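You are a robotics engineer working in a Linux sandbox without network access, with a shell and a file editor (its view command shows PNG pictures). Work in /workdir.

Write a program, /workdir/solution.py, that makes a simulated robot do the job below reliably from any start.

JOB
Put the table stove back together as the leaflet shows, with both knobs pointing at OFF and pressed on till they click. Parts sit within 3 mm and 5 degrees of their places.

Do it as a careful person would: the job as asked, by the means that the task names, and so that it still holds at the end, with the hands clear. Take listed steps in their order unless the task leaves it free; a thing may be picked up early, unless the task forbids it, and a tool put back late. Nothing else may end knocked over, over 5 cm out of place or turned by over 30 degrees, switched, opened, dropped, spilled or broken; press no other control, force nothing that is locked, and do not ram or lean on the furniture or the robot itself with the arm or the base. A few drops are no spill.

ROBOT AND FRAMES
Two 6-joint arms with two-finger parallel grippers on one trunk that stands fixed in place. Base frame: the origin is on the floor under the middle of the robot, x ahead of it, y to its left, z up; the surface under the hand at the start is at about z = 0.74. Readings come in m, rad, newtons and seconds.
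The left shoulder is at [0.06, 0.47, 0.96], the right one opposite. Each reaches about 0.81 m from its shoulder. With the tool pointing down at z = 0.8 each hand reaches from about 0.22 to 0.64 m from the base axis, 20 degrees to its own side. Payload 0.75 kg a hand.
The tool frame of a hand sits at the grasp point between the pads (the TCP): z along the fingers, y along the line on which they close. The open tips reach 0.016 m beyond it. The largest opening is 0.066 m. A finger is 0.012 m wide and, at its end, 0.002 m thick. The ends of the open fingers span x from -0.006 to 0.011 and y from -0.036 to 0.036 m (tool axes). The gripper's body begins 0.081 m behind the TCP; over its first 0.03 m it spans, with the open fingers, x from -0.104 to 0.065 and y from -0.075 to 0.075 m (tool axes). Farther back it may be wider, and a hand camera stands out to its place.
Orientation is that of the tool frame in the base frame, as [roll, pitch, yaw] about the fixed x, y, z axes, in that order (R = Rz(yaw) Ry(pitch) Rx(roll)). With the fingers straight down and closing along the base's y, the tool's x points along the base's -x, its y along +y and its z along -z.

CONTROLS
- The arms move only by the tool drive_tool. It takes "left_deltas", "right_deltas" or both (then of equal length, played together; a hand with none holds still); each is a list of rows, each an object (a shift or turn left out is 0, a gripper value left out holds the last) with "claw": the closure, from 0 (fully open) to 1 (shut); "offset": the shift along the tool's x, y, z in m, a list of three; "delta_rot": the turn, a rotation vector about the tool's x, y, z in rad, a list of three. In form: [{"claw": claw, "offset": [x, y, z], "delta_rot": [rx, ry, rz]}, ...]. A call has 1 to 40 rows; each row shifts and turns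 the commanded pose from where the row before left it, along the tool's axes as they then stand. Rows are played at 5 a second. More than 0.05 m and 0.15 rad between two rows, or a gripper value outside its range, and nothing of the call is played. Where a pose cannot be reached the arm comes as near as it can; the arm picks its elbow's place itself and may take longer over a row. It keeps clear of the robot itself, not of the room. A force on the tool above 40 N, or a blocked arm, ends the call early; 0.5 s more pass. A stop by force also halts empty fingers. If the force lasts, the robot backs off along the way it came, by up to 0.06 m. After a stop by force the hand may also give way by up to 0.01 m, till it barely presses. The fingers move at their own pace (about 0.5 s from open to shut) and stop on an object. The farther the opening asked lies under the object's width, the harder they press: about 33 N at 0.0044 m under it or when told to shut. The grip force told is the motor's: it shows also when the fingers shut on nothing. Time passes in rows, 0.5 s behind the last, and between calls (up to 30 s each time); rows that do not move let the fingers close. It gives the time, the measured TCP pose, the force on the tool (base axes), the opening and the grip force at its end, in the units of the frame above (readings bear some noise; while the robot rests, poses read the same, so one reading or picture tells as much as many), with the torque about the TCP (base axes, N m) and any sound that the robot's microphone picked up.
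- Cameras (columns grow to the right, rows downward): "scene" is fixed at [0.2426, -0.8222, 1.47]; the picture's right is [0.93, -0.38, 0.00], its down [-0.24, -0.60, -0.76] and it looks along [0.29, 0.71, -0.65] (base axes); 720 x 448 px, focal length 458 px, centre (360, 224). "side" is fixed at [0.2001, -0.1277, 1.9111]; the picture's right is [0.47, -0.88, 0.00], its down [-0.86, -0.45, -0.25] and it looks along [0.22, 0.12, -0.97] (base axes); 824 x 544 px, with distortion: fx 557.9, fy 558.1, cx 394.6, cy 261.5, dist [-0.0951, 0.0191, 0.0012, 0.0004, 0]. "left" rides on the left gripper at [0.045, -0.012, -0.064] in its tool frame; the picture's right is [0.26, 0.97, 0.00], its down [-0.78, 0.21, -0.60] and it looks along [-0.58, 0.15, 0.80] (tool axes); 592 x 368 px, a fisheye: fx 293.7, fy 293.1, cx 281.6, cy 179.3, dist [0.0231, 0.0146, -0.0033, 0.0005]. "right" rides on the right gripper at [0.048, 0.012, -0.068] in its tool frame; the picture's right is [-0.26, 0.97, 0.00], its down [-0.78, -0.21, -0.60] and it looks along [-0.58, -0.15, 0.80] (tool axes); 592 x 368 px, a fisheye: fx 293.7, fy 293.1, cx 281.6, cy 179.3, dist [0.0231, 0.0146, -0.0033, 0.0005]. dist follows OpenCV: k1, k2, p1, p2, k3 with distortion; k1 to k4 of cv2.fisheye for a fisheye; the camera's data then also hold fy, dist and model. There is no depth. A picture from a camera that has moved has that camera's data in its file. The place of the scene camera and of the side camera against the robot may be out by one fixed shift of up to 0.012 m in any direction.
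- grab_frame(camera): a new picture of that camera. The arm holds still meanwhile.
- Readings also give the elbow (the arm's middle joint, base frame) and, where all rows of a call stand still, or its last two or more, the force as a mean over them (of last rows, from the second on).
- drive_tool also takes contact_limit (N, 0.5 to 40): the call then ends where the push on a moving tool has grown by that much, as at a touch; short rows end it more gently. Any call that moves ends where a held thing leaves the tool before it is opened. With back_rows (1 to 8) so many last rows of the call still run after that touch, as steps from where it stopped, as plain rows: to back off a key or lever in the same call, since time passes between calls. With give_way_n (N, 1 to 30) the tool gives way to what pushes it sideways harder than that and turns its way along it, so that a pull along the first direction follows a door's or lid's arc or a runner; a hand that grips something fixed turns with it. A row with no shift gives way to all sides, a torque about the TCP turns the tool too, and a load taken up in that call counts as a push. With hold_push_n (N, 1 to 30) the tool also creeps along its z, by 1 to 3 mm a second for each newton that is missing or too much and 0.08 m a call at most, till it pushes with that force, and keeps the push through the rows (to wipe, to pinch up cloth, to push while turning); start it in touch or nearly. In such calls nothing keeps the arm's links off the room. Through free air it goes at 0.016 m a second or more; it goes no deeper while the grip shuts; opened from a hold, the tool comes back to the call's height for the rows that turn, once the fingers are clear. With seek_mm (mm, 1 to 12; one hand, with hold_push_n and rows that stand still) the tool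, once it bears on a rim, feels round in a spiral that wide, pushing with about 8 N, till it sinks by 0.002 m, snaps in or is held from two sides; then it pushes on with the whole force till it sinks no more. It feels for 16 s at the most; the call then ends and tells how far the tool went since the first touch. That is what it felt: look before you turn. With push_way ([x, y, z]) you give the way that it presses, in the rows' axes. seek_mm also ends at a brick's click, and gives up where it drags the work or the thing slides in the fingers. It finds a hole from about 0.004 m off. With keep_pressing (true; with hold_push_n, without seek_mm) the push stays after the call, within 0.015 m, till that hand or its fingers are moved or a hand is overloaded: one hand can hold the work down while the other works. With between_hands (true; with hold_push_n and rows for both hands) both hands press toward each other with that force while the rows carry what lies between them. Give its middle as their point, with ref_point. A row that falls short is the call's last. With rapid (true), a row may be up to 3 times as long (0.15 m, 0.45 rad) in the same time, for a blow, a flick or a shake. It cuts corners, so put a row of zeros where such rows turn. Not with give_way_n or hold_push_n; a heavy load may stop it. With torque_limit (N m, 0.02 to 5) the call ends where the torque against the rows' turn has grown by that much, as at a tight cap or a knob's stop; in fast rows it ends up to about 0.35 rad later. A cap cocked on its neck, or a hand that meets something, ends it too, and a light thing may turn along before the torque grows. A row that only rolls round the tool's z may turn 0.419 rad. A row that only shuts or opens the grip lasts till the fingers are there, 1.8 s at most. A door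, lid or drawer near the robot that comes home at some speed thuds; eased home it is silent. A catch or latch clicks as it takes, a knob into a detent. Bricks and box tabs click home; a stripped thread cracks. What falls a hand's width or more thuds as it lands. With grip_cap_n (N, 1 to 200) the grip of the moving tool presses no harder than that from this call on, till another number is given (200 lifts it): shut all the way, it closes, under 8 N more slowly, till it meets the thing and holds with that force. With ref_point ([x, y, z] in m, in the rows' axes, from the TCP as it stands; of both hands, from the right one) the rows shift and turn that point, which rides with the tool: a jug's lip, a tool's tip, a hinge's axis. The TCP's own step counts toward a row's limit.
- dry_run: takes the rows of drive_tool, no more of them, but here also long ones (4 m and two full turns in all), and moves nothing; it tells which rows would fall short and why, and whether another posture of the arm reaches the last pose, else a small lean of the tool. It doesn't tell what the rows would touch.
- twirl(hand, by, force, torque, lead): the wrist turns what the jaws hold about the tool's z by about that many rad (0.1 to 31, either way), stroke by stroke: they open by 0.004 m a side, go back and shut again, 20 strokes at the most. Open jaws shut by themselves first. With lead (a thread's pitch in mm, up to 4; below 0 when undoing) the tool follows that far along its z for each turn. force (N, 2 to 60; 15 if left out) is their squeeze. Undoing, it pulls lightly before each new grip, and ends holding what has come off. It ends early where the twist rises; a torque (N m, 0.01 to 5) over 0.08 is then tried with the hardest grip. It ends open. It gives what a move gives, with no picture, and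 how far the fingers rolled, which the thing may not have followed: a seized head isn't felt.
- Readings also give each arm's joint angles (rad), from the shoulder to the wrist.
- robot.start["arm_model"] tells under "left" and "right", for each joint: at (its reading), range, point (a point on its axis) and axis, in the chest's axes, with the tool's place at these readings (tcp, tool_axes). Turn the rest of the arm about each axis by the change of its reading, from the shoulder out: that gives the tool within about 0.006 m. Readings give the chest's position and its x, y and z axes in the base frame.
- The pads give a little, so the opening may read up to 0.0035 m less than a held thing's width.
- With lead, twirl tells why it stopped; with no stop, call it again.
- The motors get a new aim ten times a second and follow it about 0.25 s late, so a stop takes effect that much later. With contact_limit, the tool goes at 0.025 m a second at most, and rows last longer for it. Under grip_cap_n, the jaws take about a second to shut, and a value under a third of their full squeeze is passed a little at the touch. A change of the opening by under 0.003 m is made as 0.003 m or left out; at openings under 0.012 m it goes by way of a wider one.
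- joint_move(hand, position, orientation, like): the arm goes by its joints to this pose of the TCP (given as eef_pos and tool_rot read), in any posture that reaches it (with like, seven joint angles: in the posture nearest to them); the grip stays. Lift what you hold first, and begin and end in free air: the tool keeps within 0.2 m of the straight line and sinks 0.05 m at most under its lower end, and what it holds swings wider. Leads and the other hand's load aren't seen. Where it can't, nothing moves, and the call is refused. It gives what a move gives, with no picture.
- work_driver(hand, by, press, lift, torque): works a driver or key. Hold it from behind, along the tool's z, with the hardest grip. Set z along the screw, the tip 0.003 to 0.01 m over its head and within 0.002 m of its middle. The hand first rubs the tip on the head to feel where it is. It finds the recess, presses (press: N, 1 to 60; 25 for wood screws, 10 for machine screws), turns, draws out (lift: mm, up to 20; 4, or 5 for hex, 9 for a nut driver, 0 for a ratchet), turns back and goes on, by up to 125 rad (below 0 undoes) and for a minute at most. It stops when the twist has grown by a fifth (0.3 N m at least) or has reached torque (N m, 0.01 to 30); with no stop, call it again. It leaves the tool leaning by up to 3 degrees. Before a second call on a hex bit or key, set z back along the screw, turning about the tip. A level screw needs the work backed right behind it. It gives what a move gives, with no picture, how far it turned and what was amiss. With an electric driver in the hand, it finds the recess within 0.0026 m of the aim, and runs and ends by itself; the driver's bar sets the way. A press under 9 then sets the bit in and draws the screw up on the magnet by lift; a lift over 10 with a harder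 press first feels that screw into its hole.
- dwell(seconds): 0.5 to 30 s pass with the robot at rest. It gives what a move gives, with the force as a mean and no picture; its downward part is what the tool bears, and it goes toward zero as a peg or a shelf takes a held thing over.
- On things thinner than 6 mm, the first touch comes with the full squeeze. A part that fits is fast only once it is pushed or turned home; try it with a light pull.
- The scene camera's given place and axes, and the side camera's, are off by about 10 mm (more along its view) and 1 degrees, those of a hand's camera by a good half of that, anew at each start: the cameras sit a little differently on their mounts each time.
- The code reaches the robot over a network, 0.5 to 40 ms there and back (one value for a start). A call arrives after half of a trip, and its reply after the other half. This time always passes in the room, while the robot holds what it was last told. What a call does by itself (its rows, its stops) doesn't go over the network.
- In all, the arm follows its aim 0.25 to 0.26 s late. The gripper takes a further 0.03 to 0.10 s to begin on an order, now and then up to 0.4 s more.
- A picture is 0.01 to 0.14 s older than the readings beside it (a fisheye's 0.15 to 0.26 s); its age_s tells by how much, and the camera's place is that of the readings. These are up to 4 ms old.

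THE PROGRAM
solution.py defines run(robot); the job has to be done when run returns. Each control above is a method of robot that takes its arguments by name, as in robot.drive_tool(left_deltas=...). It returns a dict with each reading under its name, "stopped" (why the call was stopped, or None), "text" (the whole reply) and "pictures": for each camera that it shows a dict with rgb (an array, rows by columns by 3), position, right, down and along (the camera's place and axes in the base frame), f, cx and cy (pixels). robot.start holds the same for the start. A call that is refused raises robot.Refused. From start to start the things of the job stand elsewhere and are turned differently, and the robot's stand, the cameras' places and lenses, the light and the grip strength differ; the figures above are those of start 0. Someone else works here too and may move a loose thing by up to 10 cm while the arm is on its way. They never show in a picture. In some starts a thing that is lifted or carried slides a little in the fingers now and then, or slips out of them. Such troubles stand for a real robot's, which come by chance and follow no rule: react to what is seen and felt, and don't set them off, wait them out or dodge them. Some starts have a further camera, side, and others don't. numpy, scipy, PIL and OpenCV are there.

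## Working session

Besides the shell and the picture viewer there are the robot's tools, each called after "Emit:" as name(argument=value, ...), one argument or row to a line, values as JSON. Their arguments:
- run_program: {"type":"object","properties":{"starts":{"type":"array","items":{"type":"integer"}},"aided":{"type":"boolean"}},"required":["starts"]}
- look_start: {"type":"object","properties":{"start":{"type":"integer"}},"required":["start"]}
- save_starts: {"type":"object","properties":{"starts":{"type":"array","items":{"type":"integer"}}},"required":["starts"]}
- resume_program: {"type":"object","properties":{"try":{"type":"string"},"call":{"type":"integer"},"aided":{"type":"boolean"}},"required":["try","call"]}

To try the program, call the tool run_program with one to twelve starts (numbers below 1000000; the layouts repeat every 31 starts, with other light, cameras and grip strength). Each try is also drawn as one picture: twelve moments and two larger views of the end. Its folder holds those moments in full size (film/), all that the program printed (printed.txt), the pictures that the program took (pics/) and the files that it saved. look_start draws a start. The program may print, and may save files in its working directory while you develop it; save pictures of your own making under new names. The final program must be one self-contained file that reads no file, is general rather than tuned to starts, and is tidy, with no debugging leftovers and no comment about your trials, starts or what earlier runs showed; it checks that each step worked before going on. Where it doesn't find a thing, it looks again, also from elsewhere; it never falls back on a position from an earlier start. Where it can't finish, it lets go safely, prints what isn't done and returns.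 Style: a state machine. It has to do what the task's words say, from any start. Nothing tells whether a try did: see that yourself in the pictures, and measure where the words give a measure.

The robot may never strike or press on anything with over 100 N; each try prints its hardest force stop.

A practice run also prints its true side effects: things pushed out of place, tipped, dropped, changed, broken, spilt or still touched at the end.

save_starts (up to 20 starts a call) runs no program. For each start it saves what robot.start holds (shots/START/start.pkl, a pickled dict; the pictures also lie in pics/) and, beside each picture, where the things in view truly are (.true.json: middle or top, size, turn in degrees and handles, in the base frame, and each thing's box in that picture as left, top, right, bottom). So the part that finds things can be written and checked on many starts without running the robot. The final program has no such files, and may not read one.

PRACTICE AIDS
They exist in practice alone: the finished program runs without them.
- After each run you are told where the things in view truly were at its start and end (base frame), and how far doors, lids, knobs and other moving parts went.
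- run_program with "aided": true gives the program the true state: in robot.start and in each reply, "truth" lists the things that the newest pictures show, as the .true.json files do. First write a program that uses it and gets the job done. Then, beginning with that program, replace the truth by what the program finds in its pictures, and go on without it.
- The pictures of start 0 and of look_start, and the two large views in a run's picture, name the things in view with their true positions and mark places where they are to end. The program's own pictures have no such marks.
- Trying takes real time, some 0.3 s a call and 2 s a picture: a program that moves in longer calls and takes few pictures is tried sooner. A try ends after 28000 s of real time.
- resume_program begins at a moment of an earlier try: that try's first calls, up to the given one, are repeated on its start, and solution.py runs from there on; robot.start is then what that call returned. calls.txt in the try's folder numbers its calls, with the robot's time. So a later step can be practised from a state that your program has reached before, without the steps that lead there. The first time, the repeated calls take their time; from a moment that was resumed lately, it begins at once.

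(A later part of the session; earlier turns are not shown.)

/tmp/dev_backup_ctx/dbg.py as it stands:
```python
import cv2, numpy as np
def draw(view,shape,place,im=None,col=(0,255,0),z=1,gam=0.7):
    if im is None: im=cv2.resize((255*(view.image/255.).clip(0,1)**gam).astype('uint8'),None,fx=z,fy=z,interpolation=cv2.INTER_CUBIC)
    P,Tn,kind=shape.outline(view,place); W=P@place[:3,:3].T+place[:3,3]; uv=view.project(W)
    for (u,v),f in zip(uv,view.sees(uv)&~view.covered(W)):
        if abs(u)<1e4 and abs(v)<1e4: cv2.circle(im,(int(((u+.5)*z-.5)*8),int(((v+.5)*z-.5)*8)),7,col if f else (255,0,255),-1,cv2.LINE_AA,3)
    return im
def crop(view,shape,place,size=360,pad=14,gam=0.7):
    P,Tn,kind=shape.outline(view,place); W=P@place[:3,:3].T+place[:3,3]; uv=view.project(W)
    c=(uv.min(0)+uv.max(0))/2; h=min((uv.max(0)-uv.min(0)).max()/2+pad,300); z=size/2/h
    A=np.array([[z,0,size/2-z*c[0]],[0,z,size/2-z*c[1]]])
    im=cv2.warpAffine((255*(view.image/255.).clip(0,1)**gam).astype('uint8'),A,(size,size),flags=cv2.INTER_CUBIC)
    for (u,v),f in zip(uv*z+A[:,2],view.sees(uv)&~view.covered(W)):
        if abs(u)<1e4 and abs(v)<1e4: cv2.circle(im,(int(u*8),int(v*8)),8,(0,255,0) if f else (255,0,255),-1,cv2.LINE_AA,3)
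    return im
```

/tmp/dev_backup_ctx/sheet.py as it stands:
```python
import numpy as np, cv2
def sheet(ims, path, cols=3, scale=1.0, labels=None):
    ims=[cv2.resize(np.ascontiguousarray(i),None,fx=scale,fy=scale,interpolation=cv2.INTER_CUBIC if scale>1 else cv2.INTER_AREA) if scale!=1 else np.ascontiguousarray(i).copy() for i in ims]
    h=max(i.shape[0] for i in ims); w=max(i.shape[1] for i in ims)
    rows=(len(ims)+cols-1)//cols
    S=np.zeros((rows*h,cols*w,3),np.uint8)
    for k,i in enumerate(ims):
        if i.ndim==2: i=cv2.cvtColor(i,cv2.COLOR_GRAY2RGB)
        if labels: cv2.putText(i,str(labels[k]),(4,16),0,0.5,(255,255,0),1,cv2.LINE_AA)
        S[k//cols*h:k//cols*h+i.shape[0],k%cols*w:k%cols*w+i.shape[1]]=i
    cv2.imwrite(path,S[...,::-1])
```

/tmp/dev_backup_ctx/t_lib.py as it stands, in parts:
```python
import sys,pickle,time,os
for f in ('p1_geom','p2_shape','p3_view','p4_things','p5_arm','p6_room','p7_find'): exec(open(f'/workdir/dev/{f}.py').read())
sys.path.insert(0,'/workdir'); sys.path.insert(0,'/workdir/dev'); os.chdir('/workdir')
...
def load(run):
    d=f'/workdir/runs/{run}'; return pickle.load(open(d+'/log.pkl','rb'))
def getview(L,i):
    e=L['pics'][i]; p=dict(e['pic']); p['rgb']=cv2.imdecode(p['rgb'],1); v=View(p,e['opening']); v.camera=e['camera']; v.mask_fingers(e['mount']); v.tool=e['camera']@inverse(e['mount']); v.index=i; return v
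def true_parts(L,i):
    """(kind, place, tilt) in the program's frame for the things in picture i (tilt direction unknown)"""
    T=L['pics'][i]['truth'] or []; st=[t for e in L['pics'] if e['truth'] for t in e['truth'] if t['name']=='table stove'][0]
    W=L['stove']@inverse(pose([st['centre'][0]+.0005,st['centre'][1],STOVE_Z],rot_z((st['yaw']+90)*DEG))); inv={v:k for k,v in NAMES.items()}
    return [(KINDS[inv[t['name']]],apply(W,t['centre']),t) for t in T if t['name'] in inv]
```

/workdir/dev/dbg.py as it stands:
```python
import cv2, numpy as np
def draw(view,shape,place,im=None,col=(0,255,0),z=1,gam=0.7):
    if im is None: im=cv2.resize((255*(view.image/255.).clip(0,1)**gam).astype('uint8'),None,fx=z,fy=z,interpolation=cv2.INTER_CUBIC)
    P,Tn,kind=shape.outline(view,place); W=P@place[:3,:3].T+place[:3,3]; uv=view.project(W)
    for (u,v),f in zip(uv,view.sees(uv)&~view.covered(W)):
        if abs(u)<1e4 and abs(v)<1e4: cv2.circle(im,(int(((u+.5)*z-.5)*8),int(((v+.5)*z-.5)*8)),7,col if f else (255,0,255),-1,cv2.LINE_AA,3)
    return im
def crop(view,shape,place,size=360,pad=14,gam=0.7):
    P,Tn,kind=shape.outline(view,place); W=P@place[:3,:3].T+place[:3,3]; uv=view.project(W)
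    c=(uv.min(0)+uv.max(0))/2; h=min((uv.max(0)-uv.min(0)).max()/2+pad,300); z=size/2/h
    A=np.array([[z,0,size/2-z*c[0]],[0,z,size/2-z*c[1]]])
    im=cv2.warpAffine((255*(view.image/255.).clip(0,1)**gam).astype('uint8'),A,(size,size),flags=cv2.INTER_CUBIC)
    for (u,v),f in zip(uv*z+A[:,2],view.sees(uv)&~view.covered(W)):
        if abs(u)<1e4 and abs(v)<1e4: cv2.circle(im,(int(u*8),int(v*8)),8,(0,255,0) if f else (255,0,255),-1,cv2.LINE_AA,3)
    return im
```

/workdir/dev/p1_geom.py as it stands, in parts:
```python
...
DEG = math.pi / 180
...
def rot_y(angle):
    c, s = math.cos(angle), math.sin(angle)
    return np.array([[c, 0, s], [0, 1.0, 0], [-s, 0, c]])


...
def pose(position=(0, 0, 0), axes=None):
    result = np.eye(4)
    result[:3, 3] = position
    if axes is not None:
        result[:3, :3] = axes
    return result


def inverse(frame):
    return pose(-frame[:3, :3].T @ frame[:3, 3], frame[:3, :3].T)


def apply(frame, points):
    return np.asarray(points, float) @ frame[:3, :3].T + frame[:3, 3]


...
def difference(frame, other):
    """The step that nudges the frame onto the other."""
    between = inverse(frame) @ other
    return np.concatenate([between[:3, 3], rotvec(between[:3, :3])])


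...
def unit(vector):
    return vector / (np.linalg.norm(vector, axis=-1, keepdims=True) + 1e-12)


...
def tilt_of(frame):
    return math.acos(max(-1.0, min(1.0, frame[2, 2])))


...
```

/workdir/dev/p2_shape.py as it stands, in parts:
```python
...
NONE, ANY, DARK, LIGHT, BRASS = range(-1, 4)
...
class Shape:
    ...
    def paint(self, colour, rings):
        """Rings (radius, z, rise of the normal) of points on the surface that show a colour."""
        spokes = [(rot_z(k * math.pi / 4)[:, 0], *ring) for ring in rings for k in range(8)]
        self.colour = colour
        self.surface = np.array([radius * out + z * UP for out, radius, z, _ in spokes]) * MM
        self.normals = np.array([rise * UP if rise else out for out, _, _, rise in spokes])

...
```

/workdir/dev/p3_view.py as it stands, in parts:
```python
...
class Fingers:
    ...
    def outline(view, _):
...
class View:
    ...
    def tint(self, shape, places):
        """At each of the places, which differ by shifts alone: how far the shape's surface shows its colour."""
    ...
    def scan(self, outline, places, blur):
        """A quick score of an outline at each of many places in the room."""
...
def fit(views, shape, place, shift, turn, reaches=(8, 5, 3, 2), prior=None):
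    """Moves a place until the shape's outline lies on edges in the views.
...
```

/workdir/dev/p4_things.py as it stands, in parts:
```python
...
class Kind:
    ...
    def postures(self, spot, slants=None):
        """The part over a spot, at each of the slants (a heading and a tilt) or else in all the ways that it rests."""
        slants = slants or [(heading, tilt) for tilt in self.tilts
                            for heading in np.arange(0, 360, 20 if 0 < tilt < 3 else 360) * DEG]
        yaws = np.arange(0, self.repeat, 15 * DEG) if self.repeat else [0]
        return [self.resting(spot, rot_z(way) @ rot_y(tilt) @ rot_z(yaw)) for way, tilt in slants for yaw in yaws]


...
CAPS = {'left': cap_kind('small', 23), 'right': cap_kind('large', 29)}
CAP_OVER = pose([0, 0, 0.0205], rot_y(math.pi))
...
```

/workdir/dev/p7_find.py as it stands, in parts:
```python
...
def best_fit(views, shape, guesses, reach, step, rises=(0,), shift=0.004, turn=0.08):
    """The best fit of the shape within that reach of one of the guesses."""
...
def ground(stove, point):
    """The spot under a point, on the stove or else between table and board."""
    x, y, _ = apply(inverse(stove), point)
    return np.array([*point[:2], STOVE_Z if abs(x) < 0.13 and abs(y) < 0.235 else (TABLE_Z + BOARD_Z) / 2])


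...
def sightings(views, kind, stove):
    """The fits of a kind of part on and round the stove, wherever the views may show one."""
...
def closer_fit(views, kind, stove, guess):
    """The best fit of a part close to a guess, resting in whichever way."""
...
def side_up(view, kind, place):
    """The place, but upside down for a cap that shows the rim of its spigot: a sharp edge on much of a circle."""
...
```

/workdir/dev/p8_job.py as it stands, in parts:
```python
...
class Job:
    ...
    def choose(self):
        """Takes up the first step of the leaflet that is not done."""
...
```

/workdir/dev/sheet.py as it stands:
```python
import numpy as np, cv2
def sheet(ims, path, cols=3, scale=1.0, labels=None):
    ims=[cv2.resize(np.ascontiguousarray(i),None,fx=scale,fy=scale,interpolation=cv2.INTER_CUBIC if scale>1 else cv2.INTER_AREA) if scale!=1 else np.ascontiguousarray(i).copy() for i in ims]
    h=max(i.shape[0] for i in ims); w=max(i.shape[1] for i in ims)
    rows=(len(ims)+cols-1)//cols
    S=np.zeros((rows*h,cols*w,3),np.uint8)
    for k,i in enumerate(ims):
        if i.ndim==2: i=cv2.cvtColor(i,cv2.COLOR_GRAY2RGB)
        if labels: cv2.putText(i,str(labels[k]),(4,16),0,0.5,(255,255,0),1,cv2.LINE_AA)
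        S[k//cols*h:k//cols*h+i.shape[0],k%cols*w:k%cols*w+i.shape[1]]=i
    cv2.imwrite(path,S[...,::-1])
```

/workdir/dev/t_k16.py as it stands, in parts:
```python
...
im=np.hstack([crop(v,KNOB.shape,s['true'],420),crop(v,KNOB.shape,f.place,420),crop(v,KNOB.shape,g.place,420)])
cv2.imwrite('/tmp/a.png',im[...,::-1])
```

View /workdir/runs/042_start13/film.png

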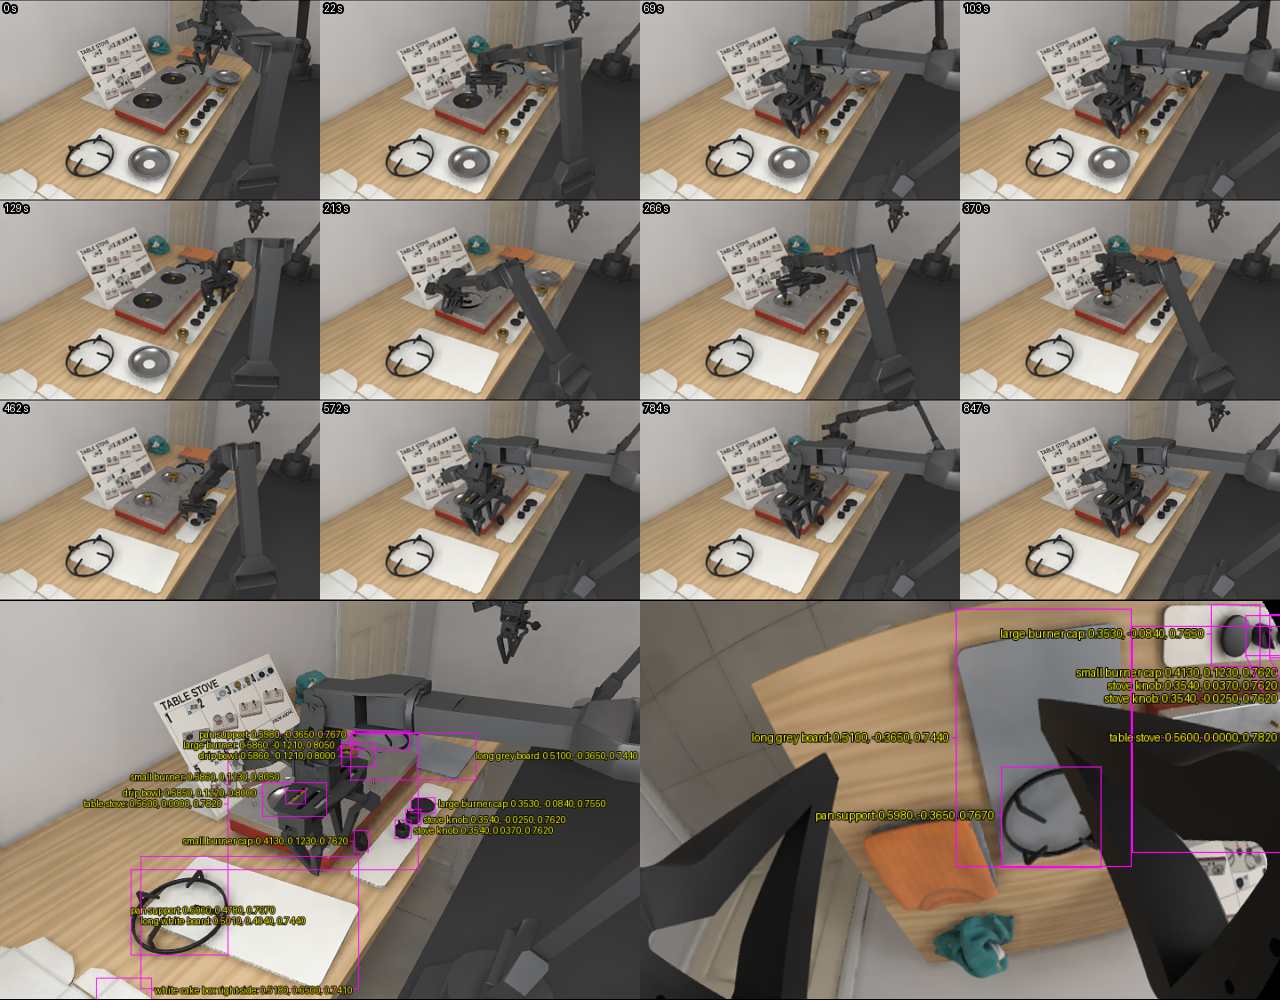

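```bash
cd /workdir/runs; for d in 02[5-9]_* 03[0-2]_* 03[4-9]_* 04[12]_*; do if [ -f $d/printed.txt ]; then grep -H -E 'left the tool|slipped out' $d/printed.txt | cut -c1-75; fi; done; ls -d 02[5-9]_* 03[0-2]_* 03[4-9]_* 04[12]_* | wc -l; cd ../dev; grep -n -A60 'approach left small burner' ../runs/042_start10/notes.txt | cut -c1-170 | head -100
```

```text
028_start13/printed.txt:left pan support: stopped in row 6 (left hand): the
030_start20/printed.txt:right large cap: stopped in row 4 (right hand): the
030_start25/printed.txt:left small burner: stopped in row 6 (left hand): th
030_start25/printed.txt:right pan support: stopped in row 6 (right hand): t
030_start29/printed.txt:left small burner: stopped in row 10 (left hand): t
031_start2/printed.txt:left small burner: stopped in row 5 (left hand): the
032_start32/printed.txt:left pan support: stopped in row 5 (left hand): the
032_start34/printed.txt:left small burner: stopped in row 6 (left hand): th
032_start38/printed.txt:right large cap: stopped in row 6 (right hand): the
032_start44/printed.txt:right large cap: stopped in row 5 (right hand): the
034_start102/printed.txt:right large burner: stopped in row 6 (right hand):
034_start105/printed.txt:left small cap: stopped in row 5 (left hand): the 
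034_start108/printed.txt:right large cap: stopped in row 5 (right hand): th
035_start105/printed.txt:left small burner: stopped in row 30 (left hand): 
035_start15/printed.txt:left small burner: stopped in row 6 (left hand): th
035_start15/printed.txt:left small cap: stopped in row 4 (left hand): the h
038_start115/printed.txt:left small cap: stopped in row 11 (left hand): the
039_start128/printed.txt:left small cap: stopped in row 6 (left hand): the 
041_start10/printed.txt:right large burner: stopped in row 6 (right hand): 
041_start10/printed.txt:left small cap: stopped in row 14 (left hand): the 
041_start13/printed.txt:right large burner: stopped in row 5 (right hand): 
041_start13/printed.txt:right pan support: stopped in row 5 (right hand): t
041_start14/printed.txt:right large cap: stopped in row 6 (right hand): the
042_start10/printed.txt:left small burner: stopped in row 5 (left hand): th
042_start13/printed.txt:left small cap: stopped in row 6 (left hand): the h
042_start32/printed.txt:left small cap: stopped in row 5 (left hand): the h
111
71:  308 p32 approach left small burner
72-  308 p32   plan left cost 5.47 lean 60>60 final True
73-  325 p33   pre left small burner s0.03 q0.33/22 at [-222.2  226.1  -39.7] tilt 77 moved [  9.9 -10.4   7.7]
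74-  325 p33 choose left small burner
75-  325 p33 find left small burner
76-  339 p35   adopt left small burner s0.71 q0.78/118 at [-165.3  260.6  -48.1] tilt 0
77:  339 p35 approach left small burner
78-  339 p35   plan left cost 5.53 lean 60>60 final True
79-  350 p36   pre left small burner s0.65 q0.79/54 at [-161.7  262.7  -49.6] tilt 1 moved [ 3.5  2.  -1.6]
80-  350 p36   plan left cost 5.60 lean 60>60 final True
81-  350 p36 take left small burner
82-  361 p36   closed 43.8 28 [ 0.9  0.5 -0.7]
83-  365 p37   load w 43.8 q0.87/47 [-4.4 -0.   1.6  4.7 -5.5]  TRUE [ 2.7 -1.   0.5] tilt 0 yaw 177 z -23
84-  365 p37 carry left small burner
85-  368 p37   !! left stopped in row 5 (left hand): the held thing left the tool; the commanded pose is now the measured one None
86-  368 p37   TROUBLE stopped in row 5 (left hand): the held thing left the tool; the commanded pose is now the measured one
87-  368 p37 recover left small burner
88-  368 p37 choose left small burner
89-  368 p37 find left small burner
90-  392 p40   adopt left small burner s0.69 q0.77/100 at [-189.4  219.4  -43.8] tilt 64
91:  392 p40 approach left small burner
92-  392 p40   plan left cost 0.87 lean 30>35 final False
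93-  406 p41   pre left small burner s0.75 q0.89/72 at [-187.   220.6  -44.1] tilt 64 moved [ 2.4  1.1 -0.3]
94-  406 p41   plan left cost 0.88 lean 30>35 final False
95-  406 p41 take left small burner
96-  424 p41   closed 44.9 28 [ 1.1 -0.6  2. ]
97-  428 p42   load w 44.9 q0.89/58 [-0.4 -0.3  1.  22.4 -8.6]  TRUE [ 0.7 -2.1 -0.9] tilt 63 yaw 175 z -32
98-  428 p42 carry left small burner
99-  440 p43   load w 44.8 q0.80/53 [ 0.5  1.3  1.5  4.3 -4.4]  TRUE [ 1.7 -1.2 -0.4] tilt 1 yaw -121 z 19
100-  440 p43   stove q0.63/33 [-1.2  0.9 -0.3]
101-  440 p43 set_down left small burner
102-  451 p43   down [0.5 0.3 0.5] (-0.6,-1.3,2.7)F1 (-0.1,0.5,1.1)F2
103-  451 p43   rest [-0.1  0.5  1.1]
104-  451 p43 let_go left small burner
105-  452 p43 withdraw left small burner
106-  457 p44   stove q0.82/58 [-1.3  0.9 -0.5]
107-  457 p44   after q0.93/64 [ 0.5  0.1 -0.1] tilt 0.3 yaw -40.0 TRUE [ 1.   0.  -0.5] tilt 0 yaw -122 z 0
108-  457 p44 choose left small burner
109:  457 p44 approach left small burner
110-  457 p44   plan left cost 5.22 lean 60>60 final True
111-  469 p45   pre left small burner s0.64 q0.77/54 at [-100.1  191.5   19.5] tilt 0 moved [-0.7  1.2 -0.8]
112-  469 p45   plan left cost 5.22 lean 60>60 final True
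113-  469 p45 take left small burner
114-  477 p45   closed 45.1 28 [ 1.  -0.5 -0. ]
115-  482 p46   load w 45.1 q0.83/52 [ -1.3   0.1   1.3  -5.5 -24.9]  TRUE [ 2.7 -0.7 -0.1] tilt 1 yaw -122 z 38
116-  482 p46 carry left small burner
117-  492 p47   load w 45.1 q0.86/59 [-1.2 -0.1 -0.   5.8  9. ]  TRUE [ 1.4  0.3 -1.5] tilt 2 yaw -162 z 14
118-  492 p47   stove q0.76/35 [ 0.  -0.7  0. ]
119-  492 p47 set_down left small burner
120-  509 p47   down [-0.1 -0.3  0.7] (0.8,0.2,10.0)F3 (-0.2,-1.6,8.9)F1 (0.4,0.5,7.8)F2 (0.5,-0.4,8.5)F2 (1.0,-0.1,8.4)F2
121-  522 p47   sought [ 0.8 -1.3  6. ] [ 2.2 -0.7  2.5]
122-  522 p47 lift_off left small burner
123-  523 p47 carry left small burner
124-  525 p48   load w 45.1 q0.83/54 [  1.3   0.5  -0.8  -4.6 -13.3]  TRUE [ 0.7  0.8 -0.6] tilt 0 yaw -163 z 18
125-  525 p48   stove q0.80/37 [ 0.3 -0.7  0.2]
126-  525 p48 set_down left small burner
127-  532 p48   down [ 0.1 -0.   1.7] (0.8,1.4,9.1)F1 (0.2,0.1,10.0)F1
128-  544 p48   sought [ 1.  -0.8  5.9] [-1.4  1.5  3. ]
129-  544 p48 lift_off left small burner
130-  546 p48 carry left small burner
131-  548 p49   load w 45.1 q0.81/56 [ 0.2 -0.  -0.1 -4.1 12.7]  TRUE [0.9 0.8 0. ] tilt 1 yaw -163 z 16
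132-  548 p49   stove q0.80/37 [ 0.1 -0.7  0.1]
133-  548 p49 set_down left small burner
134-  559 p49   down [-0.8  0.5  0.6] (-0.1,1.0,4.8)F-6 (-0.1,0.4,3.1)F3 (0.2,-0.5,3.4)F3 (0.5,-0.8,3.1)F2
135-  560 p49   rest [ 0.3 -0.4  2.4]
136-  560 p49 let_go left small burner
137-  561 p49 withdraw left small burner
138-  567 p50   stove q0.80/44 [-0.1  0.1 -0.4]
139-  567 p50   after q0.87/33 [ 1.3 -1.2 -0.3] tilt 0.6 yaw -40.0 TRUE [ 0.8 -0.4 -0.5] tilt 0 yaw -163 z -23
140-  567 p50 choose left small burner
141-  567 p50 approach right large burner
142-  567 p50   plan right cost 0.62 lean 30>30 final True
143-  583 p51   pre right large burner s0.58 q0.70/49 at [-207.8 -200.8  -40.7] tilt 1 moved [ 0.5  0.4 -1.7]
144-  583 p51   plan right cost 0.62 lean 30>30 final True
145-  583 p51 take right large burner
146-  590 p51   closed 57.1 28 [ 0.2 -0.4  0.1]
147-  594 p52   load w 57.1 q0.89/55 [-0.1  0.5  0.7 14.4 18.3]  TRUE [ 1.2 -0.5  0.4] tilt 0 yaw 45 z -17
148-  594 p52 carry right large burner
149-  604 p53   load w 57.1 q0.90/56 [  0.9  -0.3   0.4  -3.9 -12.8]  TRUE [ 1.1  0.4 -0.5] tilt 1 yaw 145 z 13
150-  604 p53   stove q0.93/13 [-0.9  0.4  0.5]
151-  604 p53 set_down right large burner
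152-  623 p53   down [ 0.7 -0.2  0.4] (-1.5,-0.1,23.2)F1 (0.9,0.3,21.7)F3 (1.4,0.4,18.8)F2 (0.8,0.0,15.8)F3 (-0.3,-0.7,10.2)F1 (0.2,-0.1,7.2)F3 (0.1,-0.1,2.0)F3
153-  623 p53   rest [ 0.1 -0.1  2. ]
154-  623 p53 let_go right large burner
155-  624 p53 withdraw right large burner
156-  629 p54   stove q0.95/20 [-0.5 -0.3  0.2]
157-  629 p54   after q0.87/61 [0.6 0.4 0.1] tilt 0.4 yaw 19.9 TRUE [ 0.8  0.4 -0.5] tilt 0 yaw 145 z -23
158-  629 p54 choose right large burner
159-  629 p54 approach left small cap
160-  629 p54   plan left cost 5.10 lean 55>60 final True
161-  647 p55   pre left small cap s0.68 q0.82/60 at [-230.2  121.1  -54.4] tilt 1 moved [ 1.2  0.5 -1.6]
162-  647 p55   spigot 0.07
163-  647 p55   plan left cost 5.19 lean 55>60 final True
164-  647 p55 take left small cap
165-  657 p55   closed 44.5 28 [-0.3  1.  -0.4]
166-  661 p56   load w 44.5 q0.54/28 [ -0.3   1.1   0.9   3.2 -11.9]  TRUE [ 0.6 -1.5  2. ] tilt 1 yaw -154 z -16
167-  661 p56 carry left small cap
168-  670 p57   load w 44.5 q0.60/30 [ 1.8 -0.4 -0.1  6.4  5.2]  TRUE [ 0.3  0.6 -0.2] tilt 4 yaw -105 z 31
169-  670 p57   stove q0.90/28 [ 0.2 -0.4  0. ]
```

```bash
cd /workdir/dev; export OMP_NUM_THREADS=1; cat > /tmp/v.py <<'EOF'
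import sys; sys.path.insert(0,'/workdir/dev')
from t_lib import *
L=load(sys.argv[1]); ims=[]
for i in map(int,sys.argv[2:]):
    im=cv2.imdecode(L['pics'][i]['pic']['rgb'],1)[...,::-1].copy(); cv2.putText(im,str(i),(5,20),0,.6,(0,255,0),2); ims.append(im)
    print(i,[ (t['name'],t['centre'],t['tilt'],t['yaw']) for t in L['pics'][i]['truth'] or [] if 'cap' in t['name']])
while len(ims)%2: ims.append(0*ims[0])
cv2.imwrite('/tmp/a.png',np.vstack([np.hstack(ims[i:i+2]) for i in range(0,len(ims),2)]))
EOF
python /tmp/v.py 042_start13 43 44 45 46
```

```text
43 [('small burner cap', [0.413, 0.123, 0.762], 122, -56.0), ('large burner cap', [0.353, -0.084, 0.755], 0, -91.0)]
44 [('small burner cap', [0.413, 0.123, 0.762], 122, -56.0), ('large burner cap', [0.353, -0.084, 0.755], 0, -91.0)]
45 [('small burner cap', [0.413, 0.123, 0.762], 122, -56.0), ('large burner cap', [0.353, -0.084, 0.755], 0, -91.0)]
46 [('small burner cap', [0.413, 0.123, 0.762], 122, -56.0), ('large burner cap', [0.353, -0.084, 0.755], 0, -91.0)]
```

View /tmp/a.png

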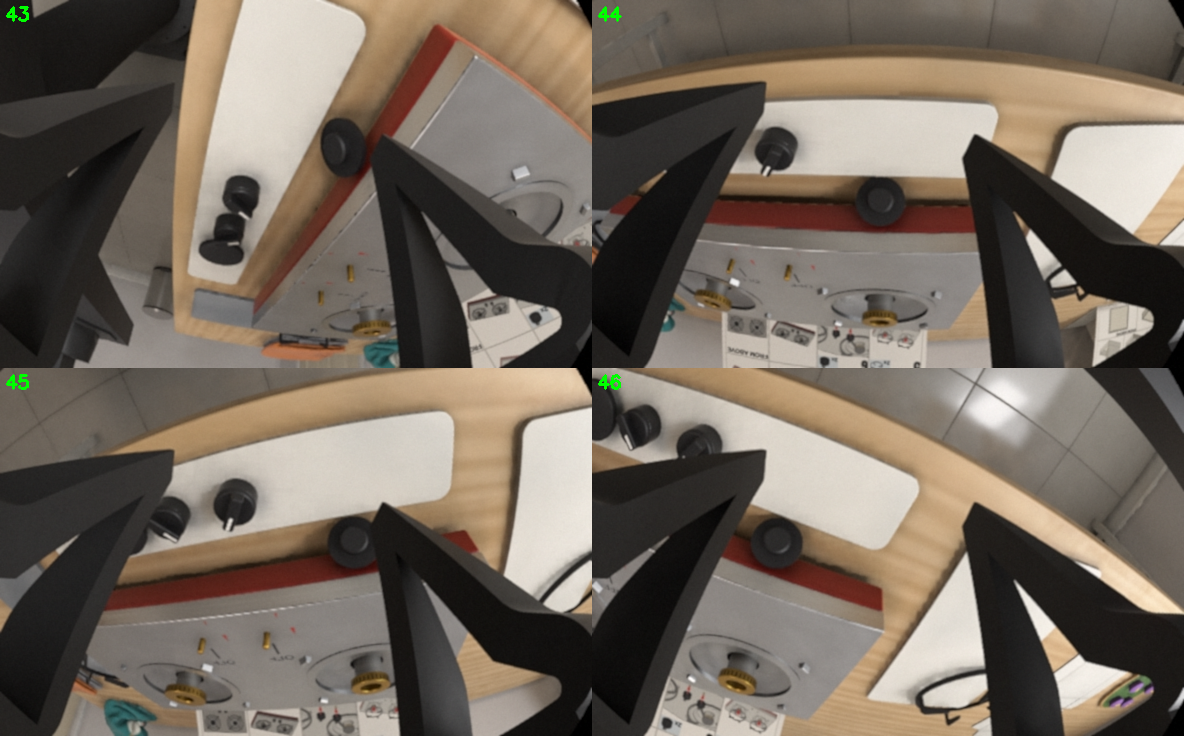

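```bash
cd /workdir/dev; export OMP_NUM_THREADS=1; cat > t_edge.py <<'EOF'
from t_lib import *
L=load('042_start13'); kind=CAPS['left']
stove=L['pics'][44]['stove']; point=apply(stove,[-0.2055,0.0953,-0.02])
def fallen(views,kind,stove,point,tilts=(50,75),step=0.005):
    slants=list(itertools.product(np.arange(0,360,30)*DEG,np.array(tilts)*DEG))
    return closer_fit(views,kind,stove,best_fit(views,kind.shape,kind.postures(ground(stove,point),slants),0.1,step,turn=0.15).place)
ims=[]
for pair in ((43,44),(45,46),(44,45)):
    views=[getview(L,i) for i in pair]
    t=time.time(); F=sightings(views,kind,stove); print('sightings',[(round(f.score,2),apply(inverse(stove)@f.place,kind.middle)*1000,round(tilt_of(f.place)/DEG)) for f in F],time.time()-t)
    t=time.time(); f=fallen(views,kind,stove,point)
    print('fallen',f.score,f.quality,apply(inverse(stove)@f.place,kind.middle)*1000,tilt_of(f.place)/DEG,f.place[:3,2]*10,time.time()-t)
    for v in views: ims.append(crop(v,kind.shape,f.place,300,25)); print(tilt_of(side_up(v,kind,f.place))/DEG) if 0 else None
for i,p in ((52,(-50,-334.9,-52.6)),(55,(99.1,-320.5,-55.9)),(85,(111.7,-385.1,-56.4))):
    k=[k for k in L['keeps'] if k['pic']==i and k['tag']=='adopt'][0]
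    for j in (i-1,i): ims.append(crop(getview(L,j),kind.shape,k['place'],300,45))
cv2.imwrite('/tmp/a.png',np.vstack([np.hstack(ims[i:i+4]) for i in range(0,12,4)])[...,::-1])
print([ (apply(inverse(stove),c)*1000,t) for k,c,t in true_parts(L,44) if k is kind])
EOF
python t_edge.py
```

```text
sightings [] 0.906663179397583
fallen 0.3786407766990291 0.4431818181818182 [-223.1   37.6  -40.9] 83.2108726645068 [ 9.5 -2.7  1.2] 1.3068513870239258
sightings [(np.float64(0.44), array([-18.3, -56.8,  20.4]), 47), (np.float64(0.45), array([-228.6,  -65.9,  -50.1]), 26)] 1.0689597129821777
fallen 0.30193548387096775 0.4090909090909091 [-198.5   36.4  -57.8] 29.481426559623998 [-3.8 -3.2  8.7] 1.21183180809021
sightings [(np.float64(0.44), array([ -3.7, -60.6,   8.2]), 36)] 1.0742197036743164
fallen 0.3618536066224429 0.5 [-215.5   34.3  -44.8] 94.95964947738823 [ 9.8 -1.5 -0.9] 1.2414605617523193
[(array([-147.5,  123. ,  -46. ]), {'name': 'small burner cap', 'centre': [0.413, 0.123, 0.762], 'size': [0.046, 0.046, 0.014], 'yaw': -56.0, 'tilt': 122, 'foot_top_z': [0.731, 0.794]})]
```

View /tmp/a.png

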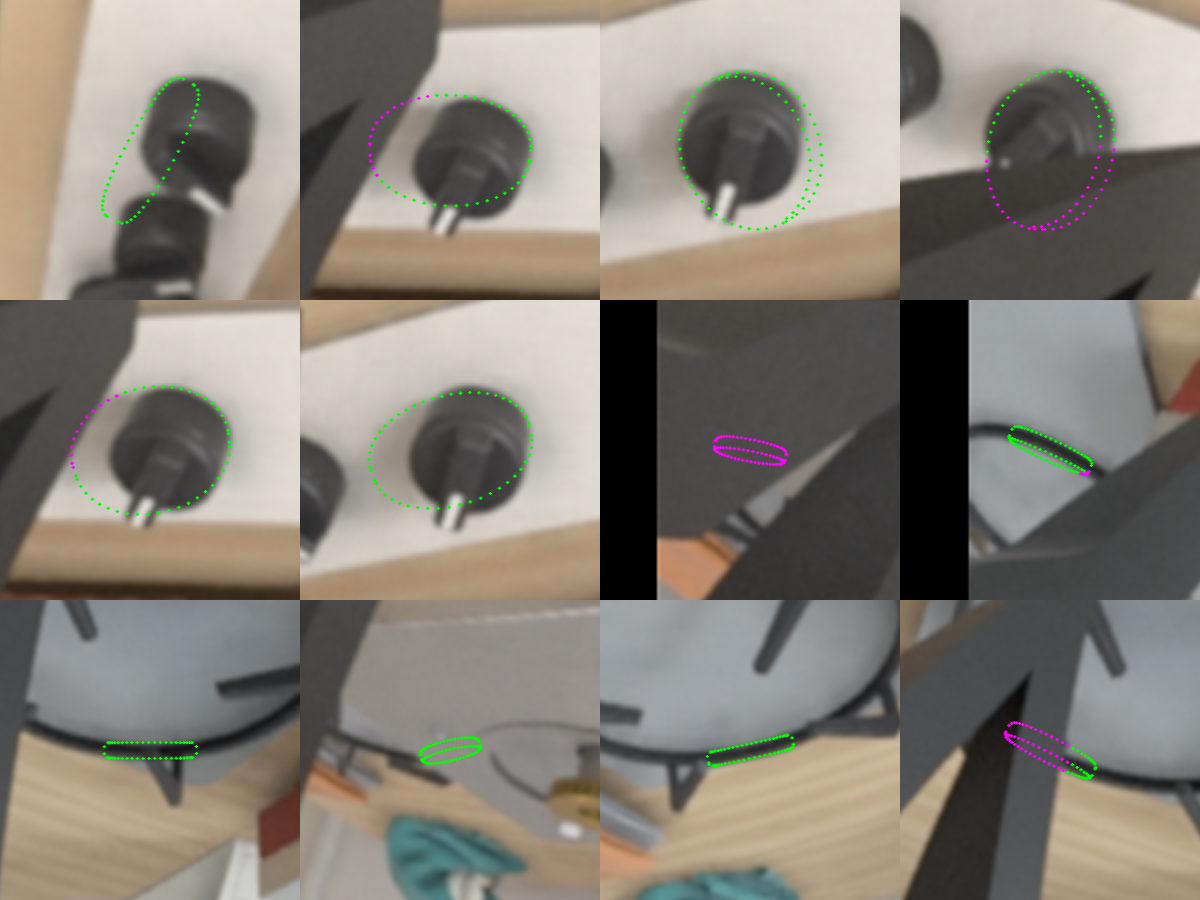

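```bash
cd /workdir/dev; export OMP_NUM_THREADS=1; cat > t_edge2.py <<'EOF'
from t_lib import *
L=load('042_start13'); kind=CAPS['left']
stove=L['pics'][44]['stove']; c=[c for k,c,t in true_parts(L,44) if k is kind][0]
ims=[]
for ax in (rot_y(122*DEG),rot_y(-58*DEG)):
  T=pose(c-ax@kind.middle,ax)
  if ax[2,2]>0: T=pose(c-(rot_y(122*DEG))@kind.middle,rot_y(122*DEG))@CAP_OVER
  for pair in ((43,44),(45,46)):
    views=[getview(L,i) for i in pair]
    f=fit(views,kind.shape,T,0.004,0.1,(7,5,4,3,2,2)); print(f.score,f.quality,[v.tint(kind.shape,f.place[None]) for v in views],difference(T,f.place)*1000,[v.scan(kind.shape.outline(v,f.place),f.place[None],b)*100 for v in views for b in (1.5,3)])
    for v in views: ims.append(crop(v,kind.shape,f.place,300,15))
cv2.imwrite('/tmp/a.png',np.vstack([np.hstack(ims[i:i+4]) for i in range(0,8,4)])[...,::-1])
EOF
python t_edge2.py
```

```text
0.5210084033613446 0.5961538461538461 [array([1.]), array([1.])] [ -0.5  -1.1  -1.7 -68.4  -3.6   0. ] [array([42.]), array([45.8]), array([-2.7]), array([3.6])]
0.34615384615384615 0.4044943820224719 [array([1.]), array([1.])] [  0.2  -0.1   0.  -19.2  22.8  -0. ] [array([1.7]), array([3.1]), array([5.6]), array([7.6])]
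0.48717948717948717 0.5390070921985816 [array([1.]), array([1.])] [ 0.7  0.5  1.9 69.8 22.7 -0. ] [array([27.1]), array([24.9]), array([3.7]), array([8.])]
0.427536231884058 0.4796747967479675 [array([1.]), array([1.])] [-0.2  0.4  1.7 31.8 78.8 -0. ] [array([11.9]), array([14.6]), array([12.6]), array([14.2])]
```

View /tmp/a.png

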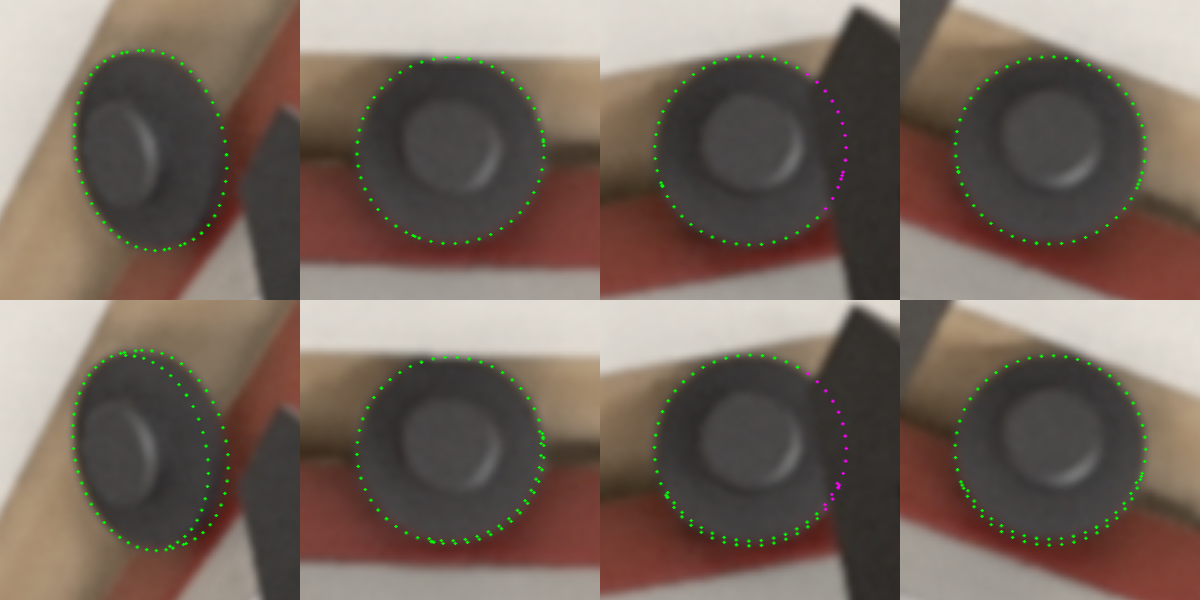

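```bash
cd /workdir/dev; export OMP_NUM_THREADS=1; cat > t_edge3.py <<'EOF'
from t_lib import *
import t_lib
L=load('042_start13'); kind=CAPS['left']
stove=L['pics'][44]['stove']; c=[c for k,c,t in true_parts(L,44) if k is kind][0]; point=apply(stove,[-0.2055,0.0953,-0.02])
kind.shape.paint(DARK, [(20, 14, 1), (20, 6.5, -1)])
def fallen(views,kind,stove,point,tilts=(50,75),step=0.005):
    slants=list(itertools.product(np.arange(0,360,30)*DEG,np.array(tilts)*DEG))
    G=[g for g in kind.postures(ground(stove,point),slants) if g[:3,2]@unit(views[0].camera[:3,3]-g[:3,3])>0.2]
    return closer_fit(views,kind,stove,best_fit(views,kind.shape,G,0.1,step,turn=0.15).place)
for w in (None,[.7,0,0],[.9,-.3,-.3],[1,-.5,-.2]):
  def contrast(slopes,kinds):
    brighter = slopes.mean(-1)
    brass = np.maximum(slopes @ np.float32([0.6, 0.4, -1]), 0.7 * brighter)
    return np.choose(kinds, [np.sqrt((slopes * slopes).mean(-1)), -brighter if w is None else np.maximum(-brighter,-slopes@np.float32(w)), brighter, brass])
  t_lib.contrast=contrast; print('---',w)
  T=pose(c-(rot_y(122*DEG))@kind.middle,rot_y(122*DEG))@CAP_OVER
  for pair in ((43,44),(45,46),(44,45)):
    views=[getview(L,i) for i in pair]
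    f=fit(views,kind.shape,T,0.004,0.1,(7,5,4,3,2,2)); print(f'{f.score:.2f} {f.quality:.2f}',difference(T,f.place)*1000,np.array([v.scan(kind.shape.outline(v,f.place),f.place[None],b)[0]*100 for v in views for b in (1.5,3)]))
    f=fallen(views,kind,stove,point)
    print(f'     fallen {f.score:.2f} {f.quality:.2f}',apply(inverse(stove)@f.place,kind.middle)*1000,f.place[:3,2]*10)
EOF
python t_edge3.py
```

```text
--- None
0.49 0.54 [ 0.7  0.5  1.9 69.8 22.7 -0. ] [27.1 24.9  3.7  8. ]
     fallen 0.22 0.33 [-173.4  120.3  -43.8] [8.7 0.1 4.9]
0.43 0.48 [-0.2  0.4  1.7 31.8 78.8 -0. ] [11.9 14.6 12.6 14.2]
     fallen 0.31 0.41 [-198.5   36.4  -57.8] [-3.8 -3.2  8.7]
0.40 0.46 [-0.1  0.2  1.7 26.5 81.4  0.4] [-1.6  6.7 11.9 14.2]
     fallen 0.21 0.35 [-204.3   28.7  -60.1] [-0.1  0.4 10. ]
--- [0.7, 0, 0]
0.56 0.62 [ 0.5  0.4  1.7 69.5 15.5  0. ] [36.8 33.3 40.4 41.4]
     fallen 0.57 0.63 [-143.1  123.   -47.9] [-8.4 -0.7  5.4]
0.50 0.56 [ 0.   0.4  1.9 31.8 74.1  0. ] [34.9 36.8 43.6 43.6]
     fallen 0.49 0.55 [-145.2  123.3  -45.7] [-8.2 -0.7  5.7]
0.49 0.56 [-0.5  0.4  0.2 58.  73.5 -1.2] [41.1 44.4 34.7 37.4]
     fallen 0.46 0.53 [-140.5  122.7  -51.9] [-6.9  0.3  7.2]
--- [0.9, -0.3, -0.3]
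0.69 0.76 [ 0.6  0.4  1.8 69.9  8.2  0. ] [40.5 36.2 51.1 48.9]
     fallen 0.71 0.78 [-143.2  123.   -47.9] [-8.4 -0.7  5.4]
0.71 0.80 [-0.5  0.5  1.1 53.2 81.8 -0.2] [43.8 43.4 53.4 51.2]
     fallen 0.70 0.79 [-143.   123.3  -49. ] [-7.7 -1.2  6.2]
0.73 0.83 [-0.2  0.2  1.5 27.  82.5  0.4] [58.9 60.7 43.6 43.1]
     fallen 0.77 0.89 [-143.5  123.   -48.2] [-7.7 -0.2  6.4]
--- [1, -0.5, -0.2]
0.69 0.76 [ 0.6  0.5  1.8 69.9  7.2 -0. ] [40.8 36.6 51.8 49.7]
     fallen 0.70 0.78 [-143.2  123.   -47.9] [-8.4 -0.7  5.4]
0.72 0.80 [-0.6  0.5  1.  53.6 83.1 -0.3] [44.4 44.1 54.4 52. ]
     fallen 0.70 0.79 [-143.   123.3  -49.1] [-7.7 -1.3  6.3]
0.73 0.84 [-0.1  0.4  1.5 46.4 72.  -0.9] [55.9 55.8 44.3 43.5]
     fallen 0.77 0.89 [-143.4  123.   -48.3] [-7.7 -0.3  6.4]
```

```bash
cd /workdir/dev; export OMP_NUM_THREADS=1; cat t_kset.py; cat x6.py; cat x7.py; free -m
```

```text
from t_lib import *
import re
S=[]
for d in sorted(glob.glob('/workdir/runs/0[2-9]*/log.pkl')):
    run=d.split('/')[-2]
    if int(run[:3])<28: continue
    L=pickle.load(open(d,'rb'))
    sts=[t for e in L['pics'] if e['truth'] for t in e['truth'] if t['name']=='table stove']
    if not sts: continue
    prev=None
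    for k in L['keeps']:
        if k['kind']!='knob' or k['tag'] not in ('pre','load','after'): continue
        e=L['pics'][k['pic']]
        if not e['truth']: continue
        st=[t for ee in L['pics'][:k['pic']+1] if ee['truth'] for t in ee['truth'] if t['name']=='table stove'][-1]
        W=e['stove']@inverse(pose([st['centre'][0]-.0005*0,st['centre'][1],STOVE_Z],rot_z((st['yaw']+90)*DEG)))
        c=apply(k['place'],KNOB.middle)
        ts=[t for t in e['truth'] if t['name']=='stove knob']
        if not ts: continue
        t=min(ts,key=lambda t:norm(apply(W,t['centre'])-c))
        tp=W@pose(np.array(t['centre'])-KNOB.middle,rot_z((t['yaw']+90)*DEG))
        S.append(dict(run=run,i=k['pic'],tag=k['tag'],e={x:e[x] for x in ('pic','opening','camera','mount','arm','stove')},place=k['place'],true=tp,tilt=t['tilt'],t=t,prev=prev))
        prev=S[-1].copy(); prev['prev']=None
pickle.dump(S,open('/tmp/knobs.pkl','wb'))
print(len(S), S[0]['t'])
for tag in ('pre','load','after'):
    D=np.array([apply(s['true'],KNOB.middle)-apply(s['place'],KNOB.middle) for s in S if s['tag']==tag and s['tilt']<3])*1000
    print(tag,len(D),np.median(D,0),D.std(0))

# test: get burners and caps upside down first
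STAGE = {}; HOME = {}
_goals, _spigot, _let_go, _choose = Room.goals, side_up, Job.let_go, Job.choose
def spot_goals(room, part, tilt):
    x, y = HOME[part]; n = int(abs(x * 1e4)) % 2
    z = BOARD_Z
    if n: x, y, z = *apply(room.stove, [-0.15, 0.33 if part.side == 'left' else -0.37, 0])[:2], BOARD_Z
    return [(pose([x, y, z]) @ ALL_TURNS @ part.kind.resting(np.zeros(3), rot_y(tilt)), 0, False)]
def goals(room, part):
    st = STAGE.setdefault(part, 0); HOME.setdefault(part, apply(part.place, part.kind.middle)[:2]); k = part.kind
    if k.family == 'burner' and st < 2:
        if tilt_of(part.place) < 35 * DEG: return room.stands(part, TURNING_STANDS, [k.righted[0], -k.righted[0]], 0)
        if tilt_of(part.place) < 120 * DEG: return room.stands(part, TURNING_STANDS, [math.pi], 0)
        return spot_goals(room, part, math.pi)
    if k.family == 'cap' and st == 1:
        return spot_goals(room, part, math.pi if tilt_of(part.place) > 2 else 0)
    return _goals(room, part)
Room.goals = goals
def side_up(view, kind, place):
    st = STAGE.get(JOB[0].part, 0)
    if kind.family == 'cap' and st == 0 and tilt_of(place) < 1.5: return place @ CAP_OVER
    return _spigot(view, kind, place)
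def let_go(self):
    p = self.part; p.tries = 1
    if p.kind.family == 'cap': STAGE[p] += 1
    if p.kind.family == 'burner' and (tilt_of(self.plan.goal) > 2 or STAGE[p] >= 2): STAGE[p] += 1
    return _let_go(self)
Job.let_go = let_go
def choose(self):
    for p in self.room.parts[:2]: p.centred = True
    if all(p.seated for p in self.room.parts[:6]): return None
    return _choose(self)
Job.choose = choose

# test: let every part fall once somewhere on its way
_carry, _choose, _run = Job.carry, Job.choose, run
DROPPED, LOST = {}, []
def carry(self):
    if self.part in DROPPED or self.part.kind.family not in WHICH: return _carry(self)
    rng = np.random.default_rng(int(abs(self.arm.tool[0, 3]) * 1e7)); share = rng.uniform(0.1, 1)
    kind, plan, arm = self.part.kind, self.plan, self.arm
    tool = plan.goal @ (plan.give if kind is BOWL else self.held)
    lowest = apply(tool @ inverse(self.held), kind.hull)[:, 2].min()
    route = self.room.route(arm, shifted(tool, (plan.mouth + 0.018 - lowest) * UP), apply(inverse(self.held), kind.hull))
    if route is None: return _carry(self)
    stops = [arm.joints, *route]
    lengths = np.array([norm((arm.tool_at(a) - arm.tool_at(b))[:3, 3]) for a, b in zip(stops, stops[1:])]); left = share * lengths.sum()
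    for a, b, l in zip(stops, stops[1:], lengths):
        if l > 0.004: arm.sweep(a + min(left / l, 1) * (b - a))
        left -= l
        if left <= 0: break
    at = apply(inverse(self.room.stove) @ arm.tool @ inverse(self.held), kind.middle) * 1000
    DROPPED[self.part] = at; note(f'  DROP {self.part} share {share:.2f} at', at)
    arm.grip(min(arm.opening + (0.04 if kind is BOWL else 0.012), 0.066))
    if kind is BOWL: arm.glide(shifted(arm.tool @ pose([0, 0, -0.03]), 0.02 * UP), 0.02)
    self.robot.dwell(seconds=1.5); arm.grip(0)
    r = self.robot.grab_frame(camera='scene'); p = r['pictures']['scene']
    cv2.imwrite(f'drop_{len(DROPPED)}.png', p['rgb'][..., ::-1])
    ts = [t for t in r.get('truth') or [] if t['name'] == NAMES.get(kind.name, kind.name)]
    note('  FELL', [(np.rint(apply(inverse(self.room.stove), t['centre']) * 1000).tolist(), t['tilt']) for t in ts])
    raise Hindered('test drop')
Job.carry = carry
def choose(self):
    parts = self.room.parts
    for k, p in enumerate(parts):
        if not p.seated and (p.tries >= 5 or p.kind.family == 'cap' and parts[k - 2] in LOST):
            note(f'  LOST {p}'); LOST.append(p); p.seated = p.centred = p.clicked = True; p.place = p.seat(self.room.stove)
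    for p in parts[:2]: p.centred = True
    if all(p.seated for p in parts): return self.finish
    return _choose(self)
Job.choose = choose
WHICH = ('bowl', 'burner', 'cap', 'support', 'knob')
def run(robot):
    global print
    say, print = print, lambda *a: None
    _run(robot)
    say('lost', [str(p) for p in LOST])
               total        used        free      shared  buff/cache   available
Mem:            3984         375        3306          13         550        3609
Swap:              0           0           0
```

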